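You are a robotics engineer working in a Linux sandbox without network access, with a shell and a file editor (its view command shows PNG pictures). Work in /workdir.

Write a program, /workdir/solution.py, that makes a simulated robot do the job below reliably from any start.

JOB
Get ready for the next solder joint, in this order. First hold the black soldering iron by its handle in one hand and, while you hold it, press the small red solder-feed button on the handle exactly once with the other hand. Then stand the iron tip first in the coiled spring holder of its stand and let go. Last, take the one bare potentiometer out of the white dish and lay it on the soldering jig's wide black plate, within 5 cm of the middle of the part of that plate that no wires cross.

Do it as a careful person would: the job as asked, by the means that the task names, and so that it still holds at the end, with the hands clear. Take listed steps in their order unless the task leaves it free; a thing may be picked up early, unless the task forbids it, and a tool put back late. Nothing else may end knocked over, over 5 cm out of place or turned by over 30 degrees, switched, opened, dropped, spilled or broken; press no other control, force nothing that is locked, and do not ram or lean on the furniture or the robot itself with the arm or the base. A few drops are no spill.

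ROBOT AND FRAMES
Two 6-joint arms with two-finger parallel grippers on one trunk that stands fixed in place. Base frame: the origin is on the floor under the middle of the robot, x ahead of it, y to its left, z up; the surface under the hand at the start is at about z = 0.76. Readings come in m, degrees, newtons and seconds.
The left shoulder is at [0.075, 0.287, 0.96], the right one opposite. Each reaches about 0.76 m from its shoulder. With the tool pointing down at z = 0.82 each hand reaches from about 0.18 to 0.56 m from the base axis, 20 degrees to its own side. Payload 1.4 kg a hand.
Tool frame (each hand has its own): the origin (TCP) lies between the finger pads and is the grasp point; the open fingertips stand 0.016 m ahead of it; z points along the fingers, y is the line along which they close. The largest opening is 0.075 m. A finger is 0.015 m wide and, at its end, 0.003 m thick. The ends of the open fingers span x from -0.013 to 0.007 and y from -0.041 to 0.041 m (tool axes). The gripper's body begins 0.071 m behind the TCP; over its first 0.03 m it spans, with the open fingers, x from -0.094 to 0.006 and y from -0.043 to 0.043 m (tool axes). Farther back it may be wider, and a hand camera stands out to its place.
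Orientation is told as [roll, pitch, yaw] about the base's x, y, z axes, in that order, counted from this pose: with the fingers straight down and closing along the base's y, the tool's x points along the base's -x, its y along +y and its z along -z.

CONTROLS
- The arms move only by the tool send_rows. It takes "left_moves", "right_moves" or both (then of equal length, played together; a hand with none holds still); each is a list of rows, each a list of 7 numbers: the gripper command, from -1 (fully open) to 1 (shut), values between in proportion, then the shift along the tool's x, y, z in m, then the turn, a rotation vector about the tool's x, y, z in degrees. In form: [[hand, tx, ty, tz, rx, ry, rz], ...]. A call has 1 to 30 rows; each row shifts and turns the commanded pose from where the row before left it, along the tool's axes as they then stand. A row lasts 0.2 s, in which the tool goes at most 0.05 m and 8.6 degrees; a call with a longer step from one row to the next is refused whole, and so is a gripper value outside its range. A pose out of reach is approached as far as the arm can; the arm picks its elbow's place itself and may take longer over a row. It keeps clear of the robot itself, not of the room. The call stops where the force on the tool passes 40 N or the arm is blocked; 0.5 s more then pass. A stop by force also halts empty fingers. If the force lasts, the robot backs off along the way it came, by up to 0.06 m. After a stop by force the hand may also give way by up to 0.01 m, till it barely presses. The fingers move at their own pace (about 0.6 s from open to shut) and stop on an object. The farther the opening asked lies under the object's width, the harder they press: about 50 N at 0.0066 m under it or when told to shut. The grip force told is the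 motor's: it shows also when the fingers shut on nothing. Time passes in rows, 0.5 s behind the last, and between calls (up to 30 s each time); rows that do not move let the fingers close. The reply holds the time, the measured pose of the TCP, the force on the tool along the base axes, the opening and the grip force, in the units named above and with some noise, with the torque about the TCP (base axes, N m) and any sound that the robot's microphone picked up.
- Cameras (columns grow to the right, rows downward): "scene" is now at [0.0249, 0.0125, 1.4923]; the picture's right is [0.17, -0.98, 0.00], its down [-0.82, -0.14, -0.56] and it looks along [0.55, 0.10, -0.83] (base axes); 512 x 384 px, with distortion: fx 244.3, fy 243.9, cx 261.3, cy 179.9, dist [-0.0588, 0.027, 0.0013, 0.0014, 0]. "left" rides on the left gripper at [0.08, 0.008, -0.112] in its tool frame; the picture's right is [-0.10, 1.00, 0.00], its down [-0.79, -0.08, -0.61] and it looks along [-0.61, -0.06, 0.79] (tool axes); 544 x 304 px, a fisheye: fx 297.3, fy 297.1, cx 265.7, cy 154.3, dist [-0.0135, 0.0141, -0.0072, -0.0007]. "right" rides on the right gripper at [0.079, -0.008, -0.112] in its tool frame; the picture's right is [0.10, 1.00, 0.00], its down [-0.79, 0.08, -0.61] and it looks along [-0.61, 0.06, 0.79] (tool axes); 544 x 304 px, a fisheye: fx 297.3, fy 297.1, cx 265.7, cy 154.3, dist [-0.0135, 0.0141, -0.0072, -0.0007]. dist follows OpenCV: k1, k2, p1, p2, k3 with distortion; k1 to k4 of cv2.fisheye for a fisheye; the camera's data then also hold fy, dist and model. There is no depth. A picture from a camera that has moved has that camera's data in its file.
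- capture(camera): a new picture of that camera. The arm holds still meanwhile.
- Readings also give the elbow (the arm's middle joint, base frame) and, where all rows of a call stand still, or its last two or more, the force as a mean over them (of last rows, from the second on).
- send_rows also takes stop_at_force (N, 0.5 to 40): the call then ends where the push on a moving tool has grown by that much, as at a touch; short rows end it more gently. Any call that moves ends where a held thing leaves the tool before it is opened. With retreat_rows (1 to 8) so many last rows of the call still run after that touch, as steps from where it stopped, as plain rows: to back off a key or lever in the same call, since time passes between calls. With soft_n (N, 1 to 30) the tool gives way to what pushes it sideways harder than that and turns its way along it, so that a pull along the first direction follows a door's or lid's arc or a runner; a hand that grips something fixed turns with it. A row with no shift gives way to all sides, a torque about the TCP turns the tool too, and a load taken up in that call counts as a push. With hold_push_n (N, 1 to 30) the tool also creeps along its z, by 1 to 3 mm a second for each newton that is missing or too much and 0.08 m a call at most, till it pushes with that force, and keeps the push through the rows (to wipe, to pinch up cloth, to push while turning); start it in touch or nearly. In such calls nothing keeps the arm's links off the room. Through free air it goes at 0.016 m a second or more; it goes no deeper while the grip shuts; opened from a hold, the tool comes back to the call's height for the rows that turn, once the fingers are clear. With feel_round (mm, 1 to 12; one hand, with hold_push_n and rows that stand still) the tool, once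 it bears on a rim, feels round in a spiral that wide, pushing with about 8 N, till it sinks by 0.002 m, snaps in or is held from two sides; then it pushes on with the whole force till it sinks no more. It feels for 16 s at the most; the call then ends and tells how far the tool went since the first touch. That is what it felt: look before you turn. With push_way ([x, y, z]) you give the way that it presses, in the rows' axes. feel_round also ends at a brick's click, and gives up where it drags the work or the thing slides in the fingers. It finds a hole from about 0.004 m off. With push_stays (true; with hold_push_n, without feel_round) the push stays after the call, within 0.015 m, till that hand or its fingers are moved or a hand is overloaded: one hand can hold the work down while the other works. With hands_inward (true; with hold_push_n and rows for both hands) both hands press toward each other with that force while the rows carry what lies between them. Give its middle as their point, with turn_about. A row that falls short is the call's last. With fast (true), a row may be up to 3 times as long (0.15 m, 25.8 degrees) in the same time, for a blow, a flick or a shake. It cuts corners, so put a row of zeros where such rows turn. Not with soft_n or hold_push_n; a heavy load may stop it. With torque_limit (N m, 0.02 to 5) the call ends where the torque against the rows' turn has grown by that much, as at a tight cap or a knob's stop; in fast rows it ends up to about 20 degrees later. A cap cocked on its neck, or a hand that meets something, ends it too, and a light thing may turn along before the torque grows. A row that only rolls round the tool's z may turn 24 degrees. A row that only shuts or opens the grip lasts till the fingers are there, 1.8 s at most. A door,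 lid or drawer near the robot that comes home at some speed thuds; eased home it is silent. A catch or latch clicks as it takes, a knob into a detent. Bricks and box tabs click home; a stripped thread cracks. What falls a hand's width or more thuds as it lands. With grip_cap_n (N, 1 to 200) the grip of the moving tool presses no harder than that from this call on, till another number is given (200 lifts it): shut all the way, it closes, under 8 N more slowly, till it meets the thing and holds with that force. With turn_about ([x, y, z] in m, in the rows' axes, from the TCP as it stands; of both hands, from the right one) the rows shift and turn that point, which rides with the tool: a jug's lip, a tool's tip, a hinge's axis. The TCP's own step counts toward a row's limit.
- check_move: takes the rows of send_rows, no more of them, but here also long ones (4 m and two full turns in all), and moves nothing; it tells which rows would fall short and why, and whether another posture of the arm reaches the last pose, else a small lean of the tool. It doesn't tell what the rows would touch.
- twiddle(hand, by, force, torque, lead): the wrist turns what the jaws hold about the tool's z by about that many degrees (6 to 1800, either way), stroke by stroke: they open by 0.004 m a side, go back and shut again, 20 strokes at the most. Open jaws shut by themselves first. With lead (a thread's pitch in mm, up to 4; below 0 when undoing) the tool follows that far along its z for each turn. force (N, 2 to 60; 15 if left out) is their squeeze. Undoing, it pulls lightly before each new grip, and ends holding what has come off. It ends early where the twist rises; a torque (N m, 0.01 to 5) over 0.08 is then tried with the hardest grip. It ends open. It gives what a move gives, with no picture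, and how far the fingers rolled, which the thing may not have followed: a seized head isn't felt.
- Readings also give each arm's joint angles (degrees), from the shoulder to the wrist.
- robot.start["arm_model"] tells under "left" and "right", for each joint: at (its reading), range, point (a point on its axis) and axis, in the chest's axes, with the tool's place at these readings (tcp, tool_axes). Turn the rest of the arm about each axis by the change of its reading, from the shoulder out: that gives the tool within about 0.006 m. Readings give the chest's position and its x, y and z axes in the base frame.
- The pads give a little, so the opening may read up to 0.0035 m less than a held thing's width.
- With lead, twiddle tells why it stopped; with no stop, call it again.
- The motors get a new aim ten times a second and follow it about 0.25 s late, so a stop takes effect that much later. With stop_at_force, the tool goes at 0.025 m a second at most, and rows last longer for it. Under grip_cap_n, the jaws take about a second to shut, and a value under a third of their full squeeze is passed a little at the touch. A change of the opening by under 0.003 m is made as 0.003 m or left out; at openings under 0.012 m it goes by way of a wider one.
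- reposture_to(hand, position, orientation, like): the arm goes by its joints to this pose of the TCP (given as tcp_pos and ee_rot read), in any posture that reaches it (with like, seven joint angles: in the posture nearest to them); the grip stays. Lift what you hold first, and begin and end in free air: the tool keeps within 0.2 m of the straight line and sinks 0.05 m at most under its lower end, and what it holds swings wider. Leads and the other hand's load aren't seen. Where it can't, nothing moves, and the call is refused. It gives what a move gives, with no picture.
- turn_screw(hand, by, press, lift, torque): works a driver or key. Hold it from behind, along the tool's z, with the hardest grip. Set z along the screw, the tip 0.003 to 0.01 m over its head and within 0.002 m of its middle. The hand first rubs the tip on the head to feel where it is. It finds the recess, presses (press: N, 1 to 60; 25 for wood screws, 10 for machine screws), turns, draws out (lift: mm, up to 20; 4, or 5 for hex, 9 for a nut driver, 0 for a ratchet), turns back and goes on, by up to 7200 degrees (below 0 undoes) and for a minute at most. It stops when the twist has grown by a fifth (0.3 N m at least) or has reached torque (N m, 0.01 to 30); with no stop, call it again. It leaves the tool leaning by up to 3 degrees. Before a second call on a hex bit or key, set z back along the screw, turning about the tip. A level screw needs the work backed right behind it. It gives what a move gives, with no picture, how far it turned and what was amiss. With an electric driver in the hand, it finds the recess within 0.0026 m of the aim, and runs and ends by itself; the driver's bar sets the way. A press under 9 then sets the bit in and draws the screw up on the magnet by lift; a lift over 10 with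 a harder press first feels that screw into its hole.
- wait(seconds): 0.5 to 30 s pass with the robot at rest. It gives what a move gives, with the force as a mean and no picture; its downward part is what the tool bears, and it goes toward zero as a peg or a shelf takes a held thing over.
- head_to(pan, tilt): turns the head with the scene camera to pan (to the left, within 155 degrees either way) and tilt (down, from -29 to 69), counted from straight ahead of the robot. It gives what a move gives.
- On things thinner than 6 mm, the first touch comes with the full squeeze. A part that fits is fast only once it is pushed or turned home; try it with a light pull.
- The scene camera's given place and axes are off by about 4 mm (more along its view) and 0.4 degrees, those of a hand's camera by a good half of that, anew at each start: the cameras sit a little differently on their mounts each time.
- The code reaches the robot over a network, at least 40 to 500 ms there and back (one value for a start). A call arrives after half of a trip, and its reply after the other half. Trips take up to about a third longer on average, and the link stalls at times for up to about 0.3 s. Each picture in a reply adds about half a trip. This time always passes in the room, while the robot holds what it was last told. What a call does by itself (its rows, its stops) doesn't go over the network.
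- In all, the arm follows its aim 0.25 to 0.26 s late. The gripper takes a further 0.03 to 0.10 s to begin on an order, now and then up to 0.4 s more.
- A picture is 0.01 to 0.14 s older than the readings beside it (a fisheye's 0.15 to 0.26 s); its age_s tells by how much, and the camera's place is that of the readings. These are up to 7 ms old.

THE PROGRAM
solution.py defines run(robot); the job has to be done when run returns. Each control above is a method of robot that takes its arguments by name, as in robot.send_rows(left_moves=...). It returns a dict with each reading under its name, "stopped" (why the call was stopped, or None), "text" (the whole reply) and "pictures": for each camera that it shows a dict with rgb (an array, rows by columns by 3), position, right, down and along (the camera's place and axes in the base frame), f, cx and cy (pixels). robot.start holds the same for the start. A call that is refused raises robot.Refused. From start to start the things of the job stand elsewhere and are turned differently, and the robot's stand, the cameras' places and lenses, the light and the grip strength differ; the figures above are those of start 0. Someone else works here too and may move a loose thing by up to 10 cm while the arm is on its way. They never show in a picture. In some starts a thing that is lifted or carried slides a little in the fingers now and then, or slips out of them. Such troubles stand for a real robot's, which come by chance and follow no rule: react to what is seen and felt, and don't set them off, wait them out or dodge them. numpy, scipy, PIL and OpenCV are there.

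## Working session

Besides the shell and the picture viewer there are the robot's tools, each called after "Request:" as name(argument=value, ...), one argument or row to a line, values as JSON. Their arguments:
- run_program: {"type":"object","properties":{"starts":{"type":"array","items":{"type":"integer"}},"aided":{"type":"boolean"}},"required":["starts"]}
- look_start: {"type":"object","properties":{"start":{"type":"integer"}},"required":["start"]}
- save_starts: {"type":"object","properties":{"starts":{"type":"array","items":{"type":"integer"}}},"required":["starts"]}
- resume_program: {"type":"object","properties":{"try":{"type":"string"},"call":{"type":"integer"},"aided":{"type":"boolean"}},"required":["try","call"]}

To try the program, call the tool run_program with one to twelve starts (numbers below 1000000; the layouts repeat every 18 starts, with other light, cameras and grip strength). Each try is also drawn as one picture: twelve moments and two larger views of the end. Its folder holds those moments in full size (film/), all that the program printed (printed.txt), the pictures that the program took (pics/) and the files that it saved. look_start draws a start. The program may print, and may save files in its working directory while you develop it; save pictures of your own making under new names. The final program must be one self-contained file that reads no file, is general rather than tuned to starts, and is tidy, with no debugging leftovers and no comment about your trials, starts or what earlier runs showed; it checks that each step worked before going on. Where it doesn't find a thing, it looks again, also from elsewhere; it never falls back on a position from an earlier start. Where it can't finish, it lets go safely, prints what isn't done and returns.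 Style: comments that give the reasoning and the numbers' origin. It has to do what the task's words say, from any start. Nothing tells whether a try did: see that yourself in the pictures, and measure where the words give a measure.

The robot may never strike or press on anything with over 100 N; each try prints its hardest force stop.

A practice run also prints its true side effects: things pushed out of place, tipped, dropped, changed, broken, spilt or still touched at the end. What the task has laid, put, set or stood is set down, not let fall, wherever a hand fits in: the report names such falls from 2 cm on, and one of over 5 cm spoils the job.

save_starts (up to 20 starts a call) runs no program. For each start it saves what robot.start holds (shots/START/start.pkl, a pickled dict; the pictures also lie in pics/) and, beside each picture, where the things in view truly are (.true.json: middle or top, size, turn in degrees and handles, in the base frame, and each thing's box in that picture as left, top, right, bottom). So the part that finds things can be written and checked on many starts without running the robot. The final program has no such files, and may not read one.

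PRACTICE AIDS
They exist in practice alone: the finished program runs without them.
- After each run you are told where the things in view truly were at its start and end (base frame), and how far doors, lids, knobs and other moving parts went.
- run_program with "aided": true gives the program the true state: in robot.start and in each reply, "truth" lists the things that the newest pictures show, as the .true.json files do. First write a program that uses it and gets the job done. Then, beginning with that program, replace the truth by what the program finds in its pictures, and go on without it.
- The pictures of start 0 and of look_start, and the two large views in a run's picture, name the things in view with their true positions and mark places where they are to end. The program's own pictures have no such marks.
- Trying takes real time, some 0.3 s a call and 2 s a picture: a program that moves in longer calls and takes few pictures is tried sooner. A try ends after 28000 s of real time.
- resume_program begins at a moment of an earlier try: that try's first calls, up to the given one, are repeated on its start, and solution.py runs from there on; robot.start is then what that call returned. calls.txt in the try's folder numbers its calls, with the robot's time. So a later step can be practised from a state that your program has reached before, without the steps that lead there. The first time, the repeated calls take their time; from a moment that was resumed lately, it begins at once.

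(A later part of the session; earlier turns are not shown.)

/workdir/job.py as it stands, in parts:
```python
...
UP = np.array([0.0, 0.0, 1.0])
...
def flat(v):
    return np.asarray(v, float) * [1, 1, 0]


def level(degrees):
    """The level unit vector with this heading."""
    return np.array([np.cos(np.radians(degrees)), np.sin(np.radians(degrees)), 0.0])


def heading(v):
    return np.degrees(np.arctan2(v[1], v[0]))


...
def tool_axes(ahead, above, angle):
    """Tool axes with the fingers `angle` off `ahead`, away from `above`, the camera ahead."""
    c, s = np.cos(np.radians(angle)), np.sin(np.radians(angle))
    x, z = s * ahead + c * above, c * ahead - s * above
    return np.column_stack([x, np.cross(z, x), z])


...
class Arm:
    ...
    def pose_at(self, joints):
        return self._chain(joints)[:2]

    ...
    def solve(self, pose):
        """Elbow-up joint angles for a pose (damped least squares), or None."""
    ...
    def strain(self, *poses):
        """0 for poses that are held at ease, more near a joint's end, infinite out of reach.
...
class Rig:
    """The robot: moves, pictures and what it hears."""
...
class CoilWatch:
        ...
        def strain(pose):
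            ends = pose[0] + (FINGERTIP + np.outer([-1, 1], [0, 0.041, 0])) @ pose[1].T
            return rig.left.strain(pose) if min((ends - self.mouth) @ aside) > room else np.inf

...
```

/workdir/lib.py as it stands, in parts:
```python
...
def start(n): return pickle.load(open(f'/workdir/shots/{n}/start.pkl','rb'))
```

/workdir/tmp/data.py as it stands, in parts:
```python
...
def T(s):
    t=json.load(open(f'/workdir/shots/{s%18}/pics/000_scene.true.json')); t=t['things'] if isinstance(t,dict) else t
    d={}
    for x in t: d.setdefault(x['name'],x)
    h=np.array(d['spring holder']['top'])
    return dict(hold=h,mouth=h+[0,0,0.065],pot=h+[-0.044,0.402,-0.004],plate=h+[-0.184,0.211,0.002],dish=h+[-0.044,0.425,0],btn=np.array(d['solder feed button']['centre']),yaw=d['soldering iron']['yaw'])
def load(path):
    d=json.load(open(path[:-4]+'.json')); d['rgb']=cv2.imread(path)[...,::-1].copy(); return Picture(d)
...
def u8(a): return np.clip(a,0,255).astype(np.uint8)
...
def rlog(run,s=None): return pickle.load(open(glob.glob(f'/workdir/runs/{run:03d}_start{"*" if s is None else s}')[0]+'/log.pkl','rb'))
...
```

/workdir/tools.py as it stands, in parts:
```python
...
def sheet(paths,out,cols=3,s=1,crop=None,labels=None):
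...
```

```bash
cd /workdir/tmp && cat ../runs/032_start47/dev.txt && cat > vl.py <<'EOF'
from data import *
import sys
M=rlog(int(sys.argv[1])); cam=sys.argv[2]
A=[u8((e['pic']['rgb']/255.)**0.5*300) for e in M if e['cam']==cam]; lab=[e['tag'] for e in M if e['cam']==cam]
sheet(A,'a.png',int(sys.argv[3]),1,None,lab)
EOF
python vl.py 32 left 3
```

```text
-45 20 [40.4861  7.1482 80.8156 44.7294 86.6711 -3.0622]
-85 0 [ 15.0029  22.902   81.0464  36.6585  29.8222 -46.5621]
open tcp [ 0.5208 -0.0742  0.9389] [ 19.4  19.4 114.  -15.7  66.3 -10.1] iron [ 0.521 -0.068  0.889] btn [ 0.509 -0.07   0.889] holder [ 0.517 -0.064  0.777]
back tcp [ 0.4924 -0.1025  0.9279] [ 16.6  14.1 122.5 -16.5  63.6 -11.4] iron [ 0.512 -0.074  0.888] btn [ 0.501 -0.08   0.886] holder [ 0.517 -0.064  0.777]
roll tcp [ 0.4676 -0.0833  0.9424] [ 15.9  12.3 124.5 -16.7  62.8  32.4] iron [ 0.511 -0.074  0.888] btn [ 0.5   -0.08   0.886] holder [ 0.517 -0.064  0.777]
roll tcp [ 0.4627 -0.0716  0.9724] [ 14.9  10.7 126.2 -16.7  61.5  76.7] iron [ 0.509 -0.076  0.887] btn [ 0.5   -0.084  0.884] holder [ 0.518 -0.064  0.777]
back2 tcp [ 0.3859 -0.0859  0.9767] [ 16.2  -6.5 143.7 -18.2  62.7  77.6] iron [ 0.483 -0.098  0.885] btn [ 0.474 -0.103  0.878] holder [ 0.515 -0.067  0.783]
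```

View /workdir/tmp/a.png

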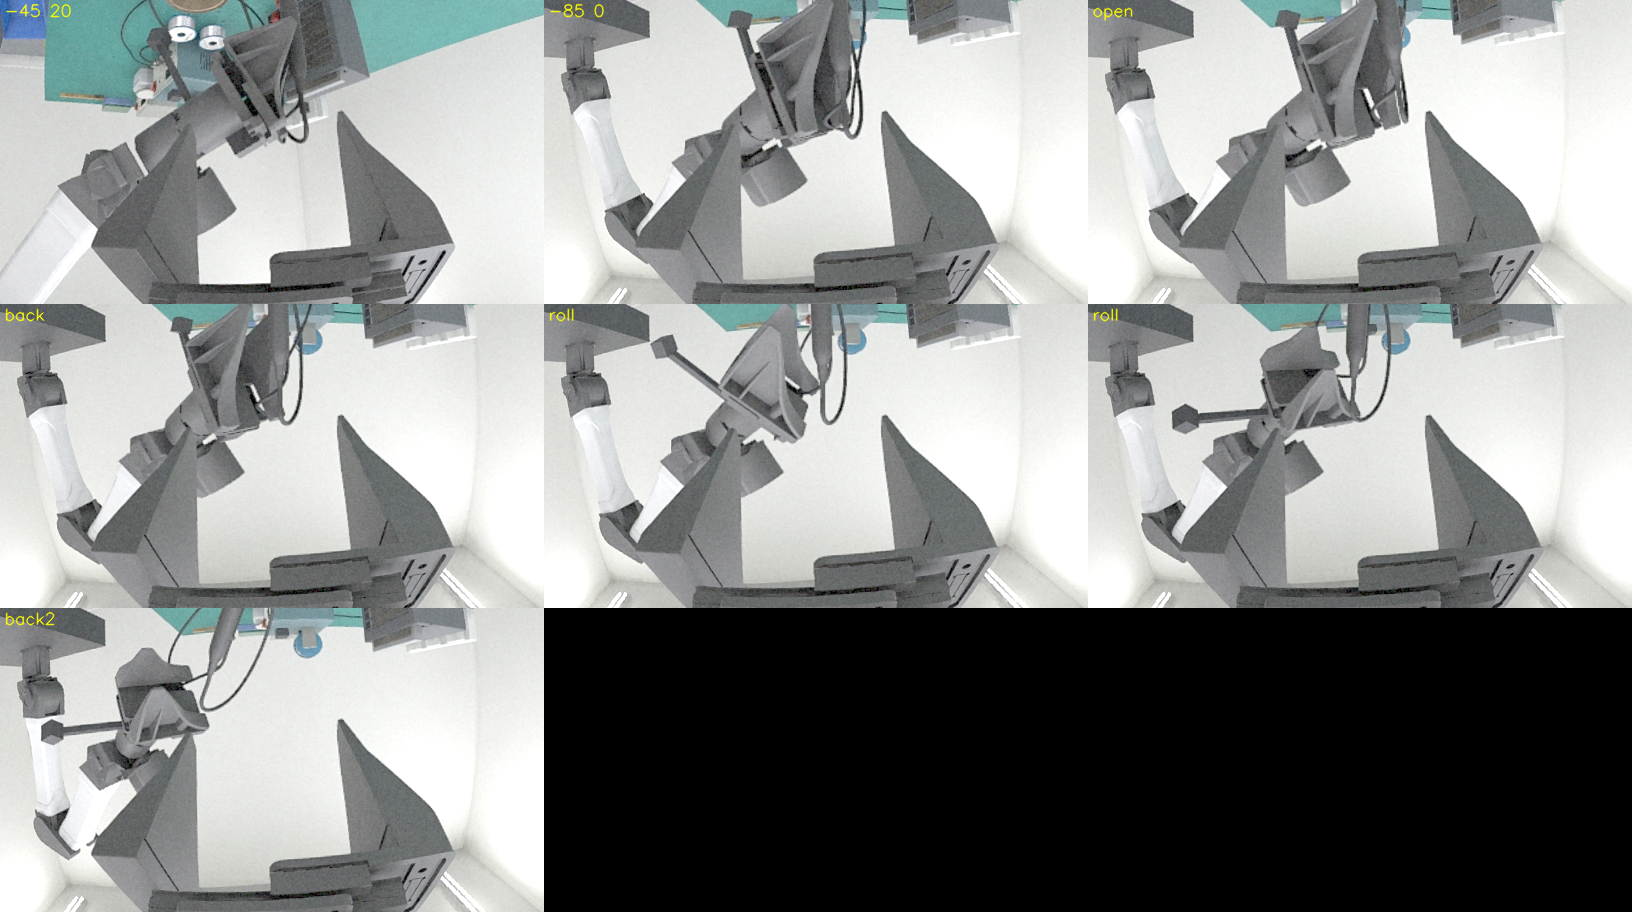

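```bash
cd /workdir/tmp && cat > vl2.py <<'EOF'
from data import *
M=[e for e in rlog(32) if e['cam']=='left']
cr=[(180,0,340,160),(190,0,350,160),(190,0,350,160),(170,0,330,160),(160,0,320,160),(150,0,310,160),(90,0,250,160)]
A=[]
for e,(a,b,c,d) in zip(M,cr):
    im=cv2.GaussianBlur(e['pic']['rgb'].astype(np.float32),(0,0),0.5)[b:d,a:c][::-1,::-1]
    im=cv2.resize(im,None,fx=3,fy=3,interpolation=cv2.INTER_LANCZOS4)
    A.append(u8((np.clip(im,0,255)/255.)**0.5*380))
sheet([A[i] for i in (0,1,2,3,4,6)],'a.png',3,1,None,[M[i]['tag'] for i in (0,1,2,3,4,6)])
EOF
python vl2.py
```

```text
(no output)
```

View /workdir/tmp/a.png

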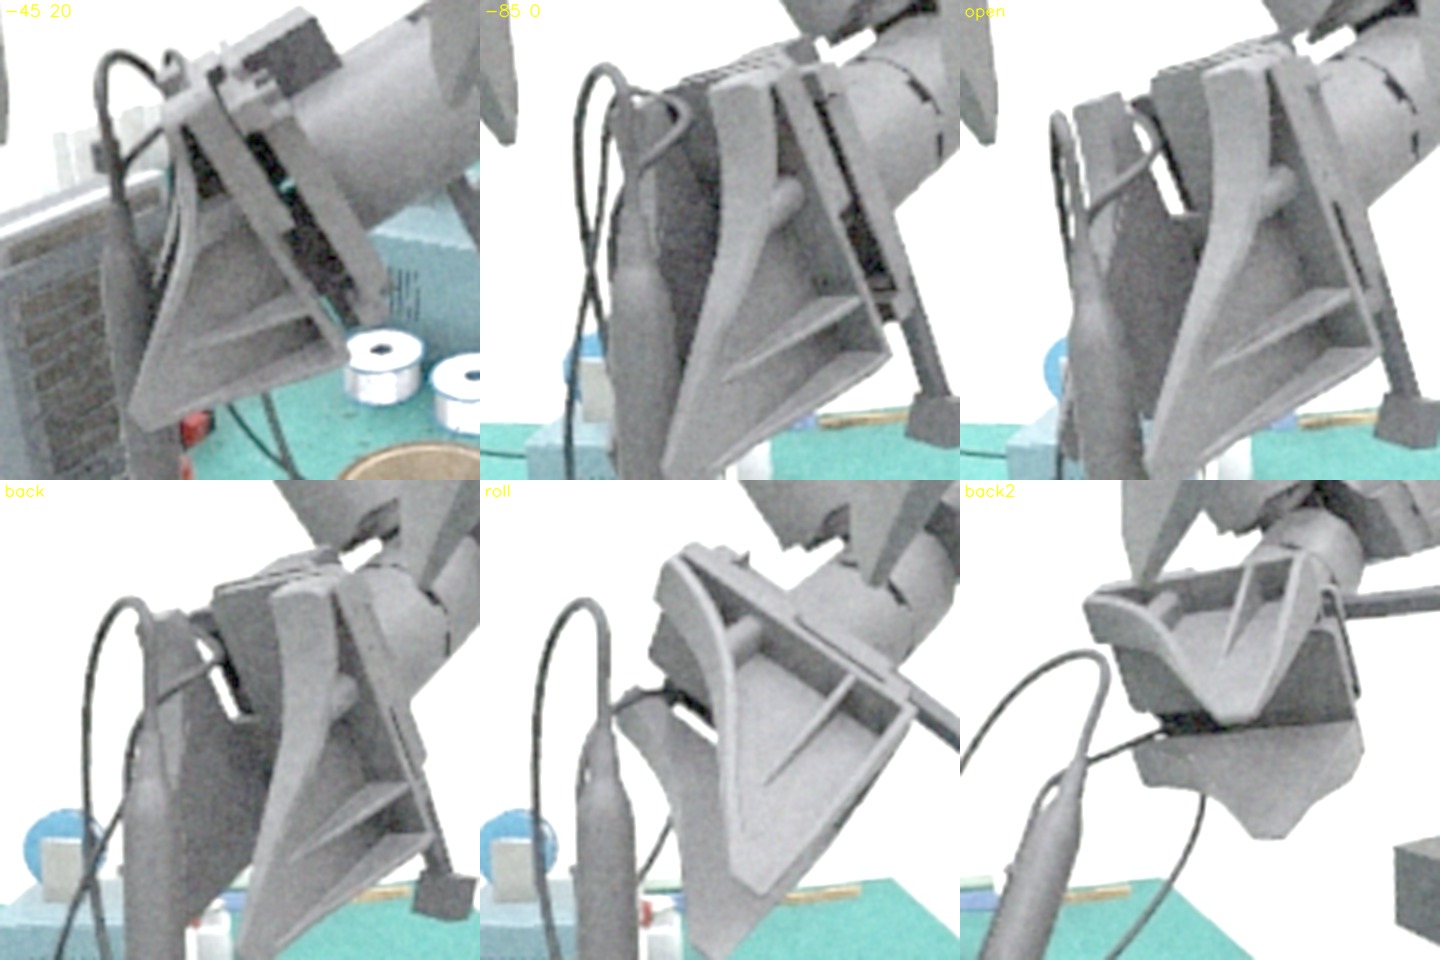

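```bash
cd /workdir/tmp && cat > vl3.py <<'EOF'
from data import *
M=rlog(27,47)
print([(i,e['cam'][0],e['tag']) for i,e in enumerate(M) if i<14 or 40<i<60])
A=[]
for i in (11,13,47,49):
    e=M[i]; A.append(u8((e['pic']['rgb']/255.)**0.5*330))
sheet(A,'a.png',2,1.4,None,['11','13','47','49'])
EOF
python vl3.py
```

```text
[(0, 's', ''), (1, 's', 'head iron'), (2, 'r', ''), (3, 'r', 'look iron'), (4, 'r', ''), (5, 'r', 'hover iron'), (6, 'r', ''), (7, 'r', 'before grip'), (8, 'r', ''), (9, 'r', 'in hand'), (10, 'l', ''), (11, 'l', 'left sees'), (12, 'l', ''), (13, 'l', ''), (41, 'r', 'stroke'), (42, 's', 'post'), (43, 'l', ''), (44, 'l', ''), (45, 's', ''), (46, 'r', ''), (47, 'r', 'upright'), (48, 'l', ''), (49, 'l', ''), (50, 's', 'measure'), (51, 'l', ''), (52, 'l', ''), (53, 's', 'measure'), (54, 'l', ''), (55, 'l', ''), (56, 's', 'measure'), (57, 's', '   true '), (58, 's', 'stands'), (59, 'l', '')]
```

View /workdir/tmp/a.png

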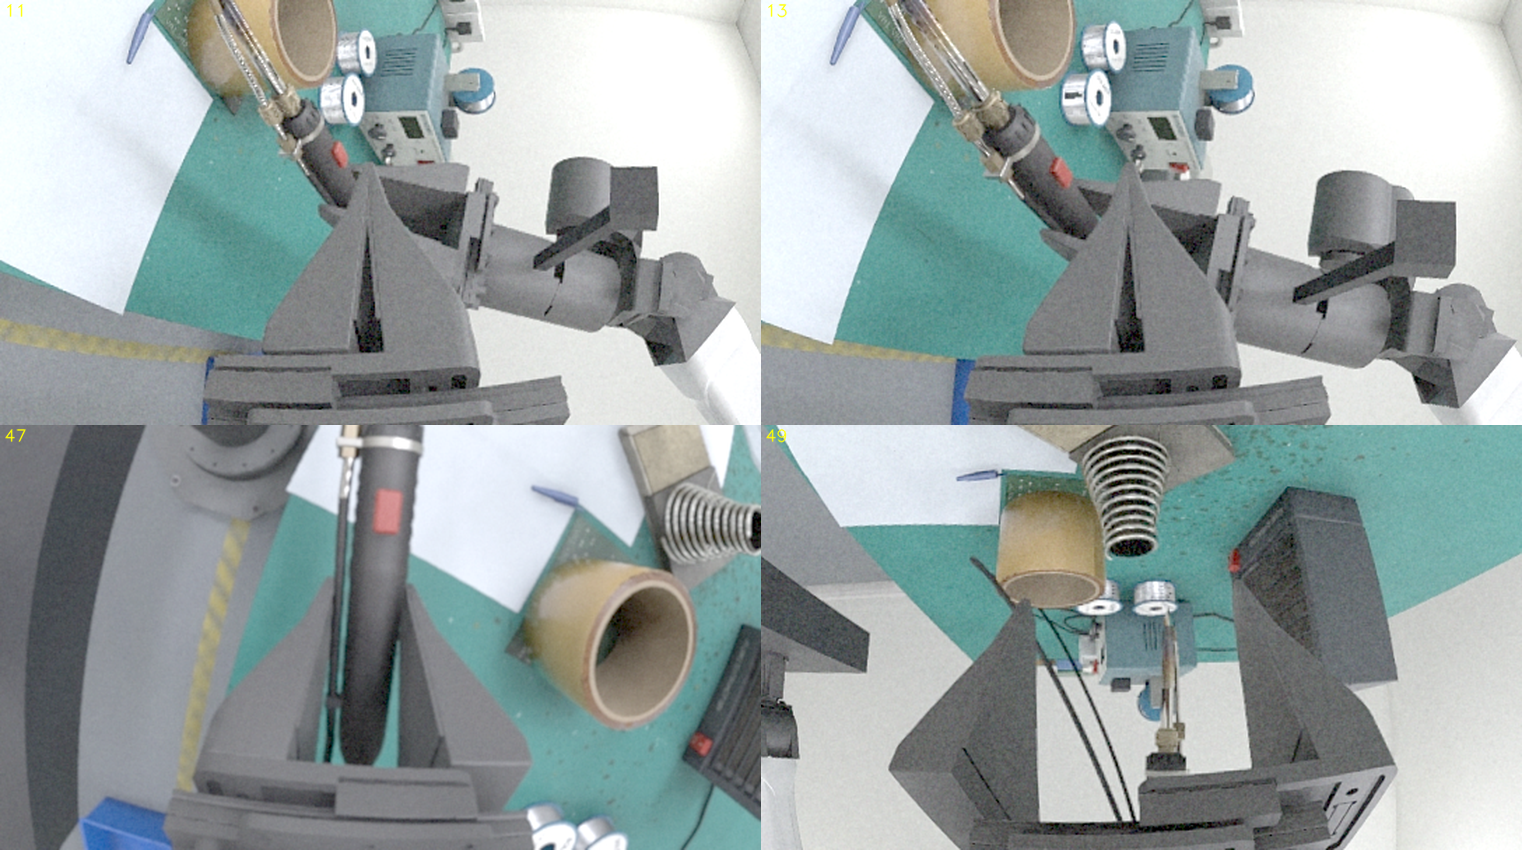

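```bash
cd /workdir/tmp
cat > chk.py <<'EOF'
from data import *
import pickle
class R: pass
r=R(); r.start=pickle.load(open('/workdir/shots/0/start.pkl','rb')); rig=Rig(r); L=rig.left; H=rig.right
for q in ([-45,0,100,75,90,0],[-45,-15,100,75,90,0],[-45,-20,105,70,90,0],[15,-20,105,70,90,0]):
    p,a=H.pose_at(np.array(q,float)); print(q,p,'z',a[:,2],'x',a[:,0],'horn',p+a@[-0.094,0,-0.06])
ANG,BEH=80,0.045
AH,AB=tool_axes(level(0),UP,ANG)[[0,2]]
tip=(BEH+0.114)*AH-0.006*AB
for s in range(18):
    t=T(s); M=t['mouth']; d=heading(M-rig.head)+55
    ax=tool_axes(-UP,-level(d),ANG); lo=(M-UP*0.067-ax@tip,ax); hi=(M+UP*0.04-ax@tip,ax)
    b=t['btn']; pk=(flat(b)-BEH*level(t['yaw'])+UP*0.777,tool_axes(level(t['yaw']),UP,ANG))
    ax2=tool_axes(-UP,-level(-10),ANG); mid=(flat(pk[0]+hi[0])/2+UP*(hi[0][2]+0.02),ax2)
    f=lambda p:(None if H.solve(p) is None else H.solve(p).round().astype(int).tolist())
    print(s,M[:2].round(2),round(d),'pick',f(pk),'lo',f(lo),'hi',f(hi),'mid',f(mid),round(H.strain(lo,hi),2))
EOF
python chk.py
```

```text
[-45, 0, 100, 75, 90, 0] [ 0.236 -0.476  0.997] z [ 0.062 -0.062 -0.996] x [-0.704  0.704 -0.087] horn [ 0.298 -0.538  1.065]
[-45, -15, 100, 75, 90, 0] [ 0.224 -0.464  1.055] z [ 0.242 -0.242 -0.94 ] x [-0.665  0.664 -0.342] horn [ 0.272 -0.512  1.144]
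[-45, -20, 105, 70, 90, 0] [ 0.223 -0.463  1.053] z [ 0.299 -0.299 -0.906] x [-0.641  0.641 -0.423] horn [ 0.265 -0.505  1.147]
[15, -20, 105, 70, 90, 0] [ 0.282 -0.24   1.053] z [ 0.408  0.109 -0.906] x [-0.875 -0.235 -0.423] horn [ 0.34  -0.225  1.147]
0 [ 0.56 -0.12] 42 pick [-4, 31, 118, 34, 81, 70] lo [11, 26, 122, -46, 60, -6] hi [11, 14, 111, -23, 60, -6] mid [29, -10, 130, -17, 129, 8] 0.0
1 [ 0.46 -0.22] 28 pick [-28, 22, 133, 31, 82, 49] lo [2, 4, 153, -56, 65, -5] hi [2, -15, 139, -23, 65, -5] mid [14, -44, 148, -3, 114, 4] 0.0
2 [ 0.51 -0.22] 30 pick [-28, 16, 143, 22, 80, 86] lo [1, 14, 141, -53, 61, -6] hi [1, -3, 129, -25, 61, -6] mid [14, -34, 145, -10, 113, 4] 0.0
3 [ 0.56 -0.17] 37 pick [-13, 33, 114, 38, 82, 55] lo [6, 24, 126, -48, 60, -6] hi [6, 11, 115, -23, 60, -6] mid [19, -16, 135, -17, 119, 6] 0.0
4 [ 0.61 -0.17] 38 pick [-6, 44, 94, 46, 81, 64] lo [5, 32, 111, -42, 57, -7] hi [5, 21, 101, -20, 57, -7] mid [19, -1, 123, -20, 118, 5] 0.0
5 [ 0.66 -0.17] 39 pick [-9, 47, 88, 49, 81, 66] lo [4, 41, 95, -34, 55, -7] hi [4, 32, 84, -14, 55, -7] mid [15, 5, 116, -20, 115, 5] 0.0
6 [ 0.51 -0.22] 30 pick [-33, 16, 142, 24, 80, 77] lo [1, 14, 141, -53, 61, -6] hi [1, -3, 129, -25, 61, -6] mid [12, -36, 146, -9, 111, 4] 0.0
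7 [ 0.61 -0.12] 43 pick [0, 40, 102, 41, 80, 77] lo [10, 35, 107, -40, 58, -6] hi [10, 24, 97, -19, 58, -6] mid [26, 2, 119, -19, 126, 7] 0.0
8 [ 0.56 -0.22] 32 pick [-20, 33, 114, 37, 81, 64] lo [0, 22, 128, -48, 58, -6] hi [0, 9, 117, -24, 58, -6] mid [10, -18, 136, -18, 110, 4] 0.0
9 [ 0.56 -0.17] 37 pick [-13, 29, 121, 31, 80, 81] lo [6, 24, 126, -48, 60, -6] hi [6, 11, 115, -23, 60, -6] mid [20, -14, 134, -18, 119, 6] 0.0
10 [ 0.51 -0.17] 35 pick [-16, 14, 146, 21, 80, 88] lo [7, 15, 139, -53, 63, -5] hi [7, 0, 127, -25, 63, -5] mid [27, -30, 143, -11, 127, 8] 0.0
11 [ 0.51 -0.07] 46 pick [4, 21, 135, 26, 80, 79] lo [19, 22, 129, -50, 64, -5] hi [19, 7, 118, -25, 64, -5] mid [44, -15, 132, -11, 143, 13] 0.0
12 [ 0.51 -0.12] 40 pick [-4, 11, 150, 19, 80, 89] lo [13, 18, 135, -52, 64, -5] hi [13, 3, 123, -25, 64, -5] mid [40, -25, 139, -9, 139, 12] 0.0
13 [ 0.46 -0.17] 33 pick [-19, 10, 151, 23, 81, 64] lo [10, 6, 151, -56, 67, -4] hi [10, -12, 137, -24, 67, -4] mid [36, -43, 147, 0, 135, 10] 0.0
14 [ 0.61 -0.12] 43 pick [-1, 40, 103, 41, 81, 70] lo [10, 35, 107, -40, 58, -6] hi [10, 24, 97, -19, 58, -6] mid [26, 0, 121, -19, 126, 7] 0.0
15 [ 0.56 -0.12] 42 pick [-7, 32, 117, 34, 80, 74] lo [11, 26, 122, -46, 60, -6] hi [11, 14, 111, -23, 60, -6] mid [28, -10, 130, -18, 127, 8] 0.0
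16 [ 0.61 -0.12] 43 pick [-1, 40, 102, 42, 81, 68] lo [10, 35, 107, -40, 58, -6] hi [10, 24, 97, -19, 58, -6] mid [26, 0, 121, -19, 125, 7] 0.0
17 [ 0.51 -0.22] 30 pick [-24, 12, 149, 19, 80, 94] lo [1, 14, 141, -53, 61, -6] hi [1, -3, 129, -25, 61, -6] mid [17, -35, 145, -9, 116, 5] 0.0
```

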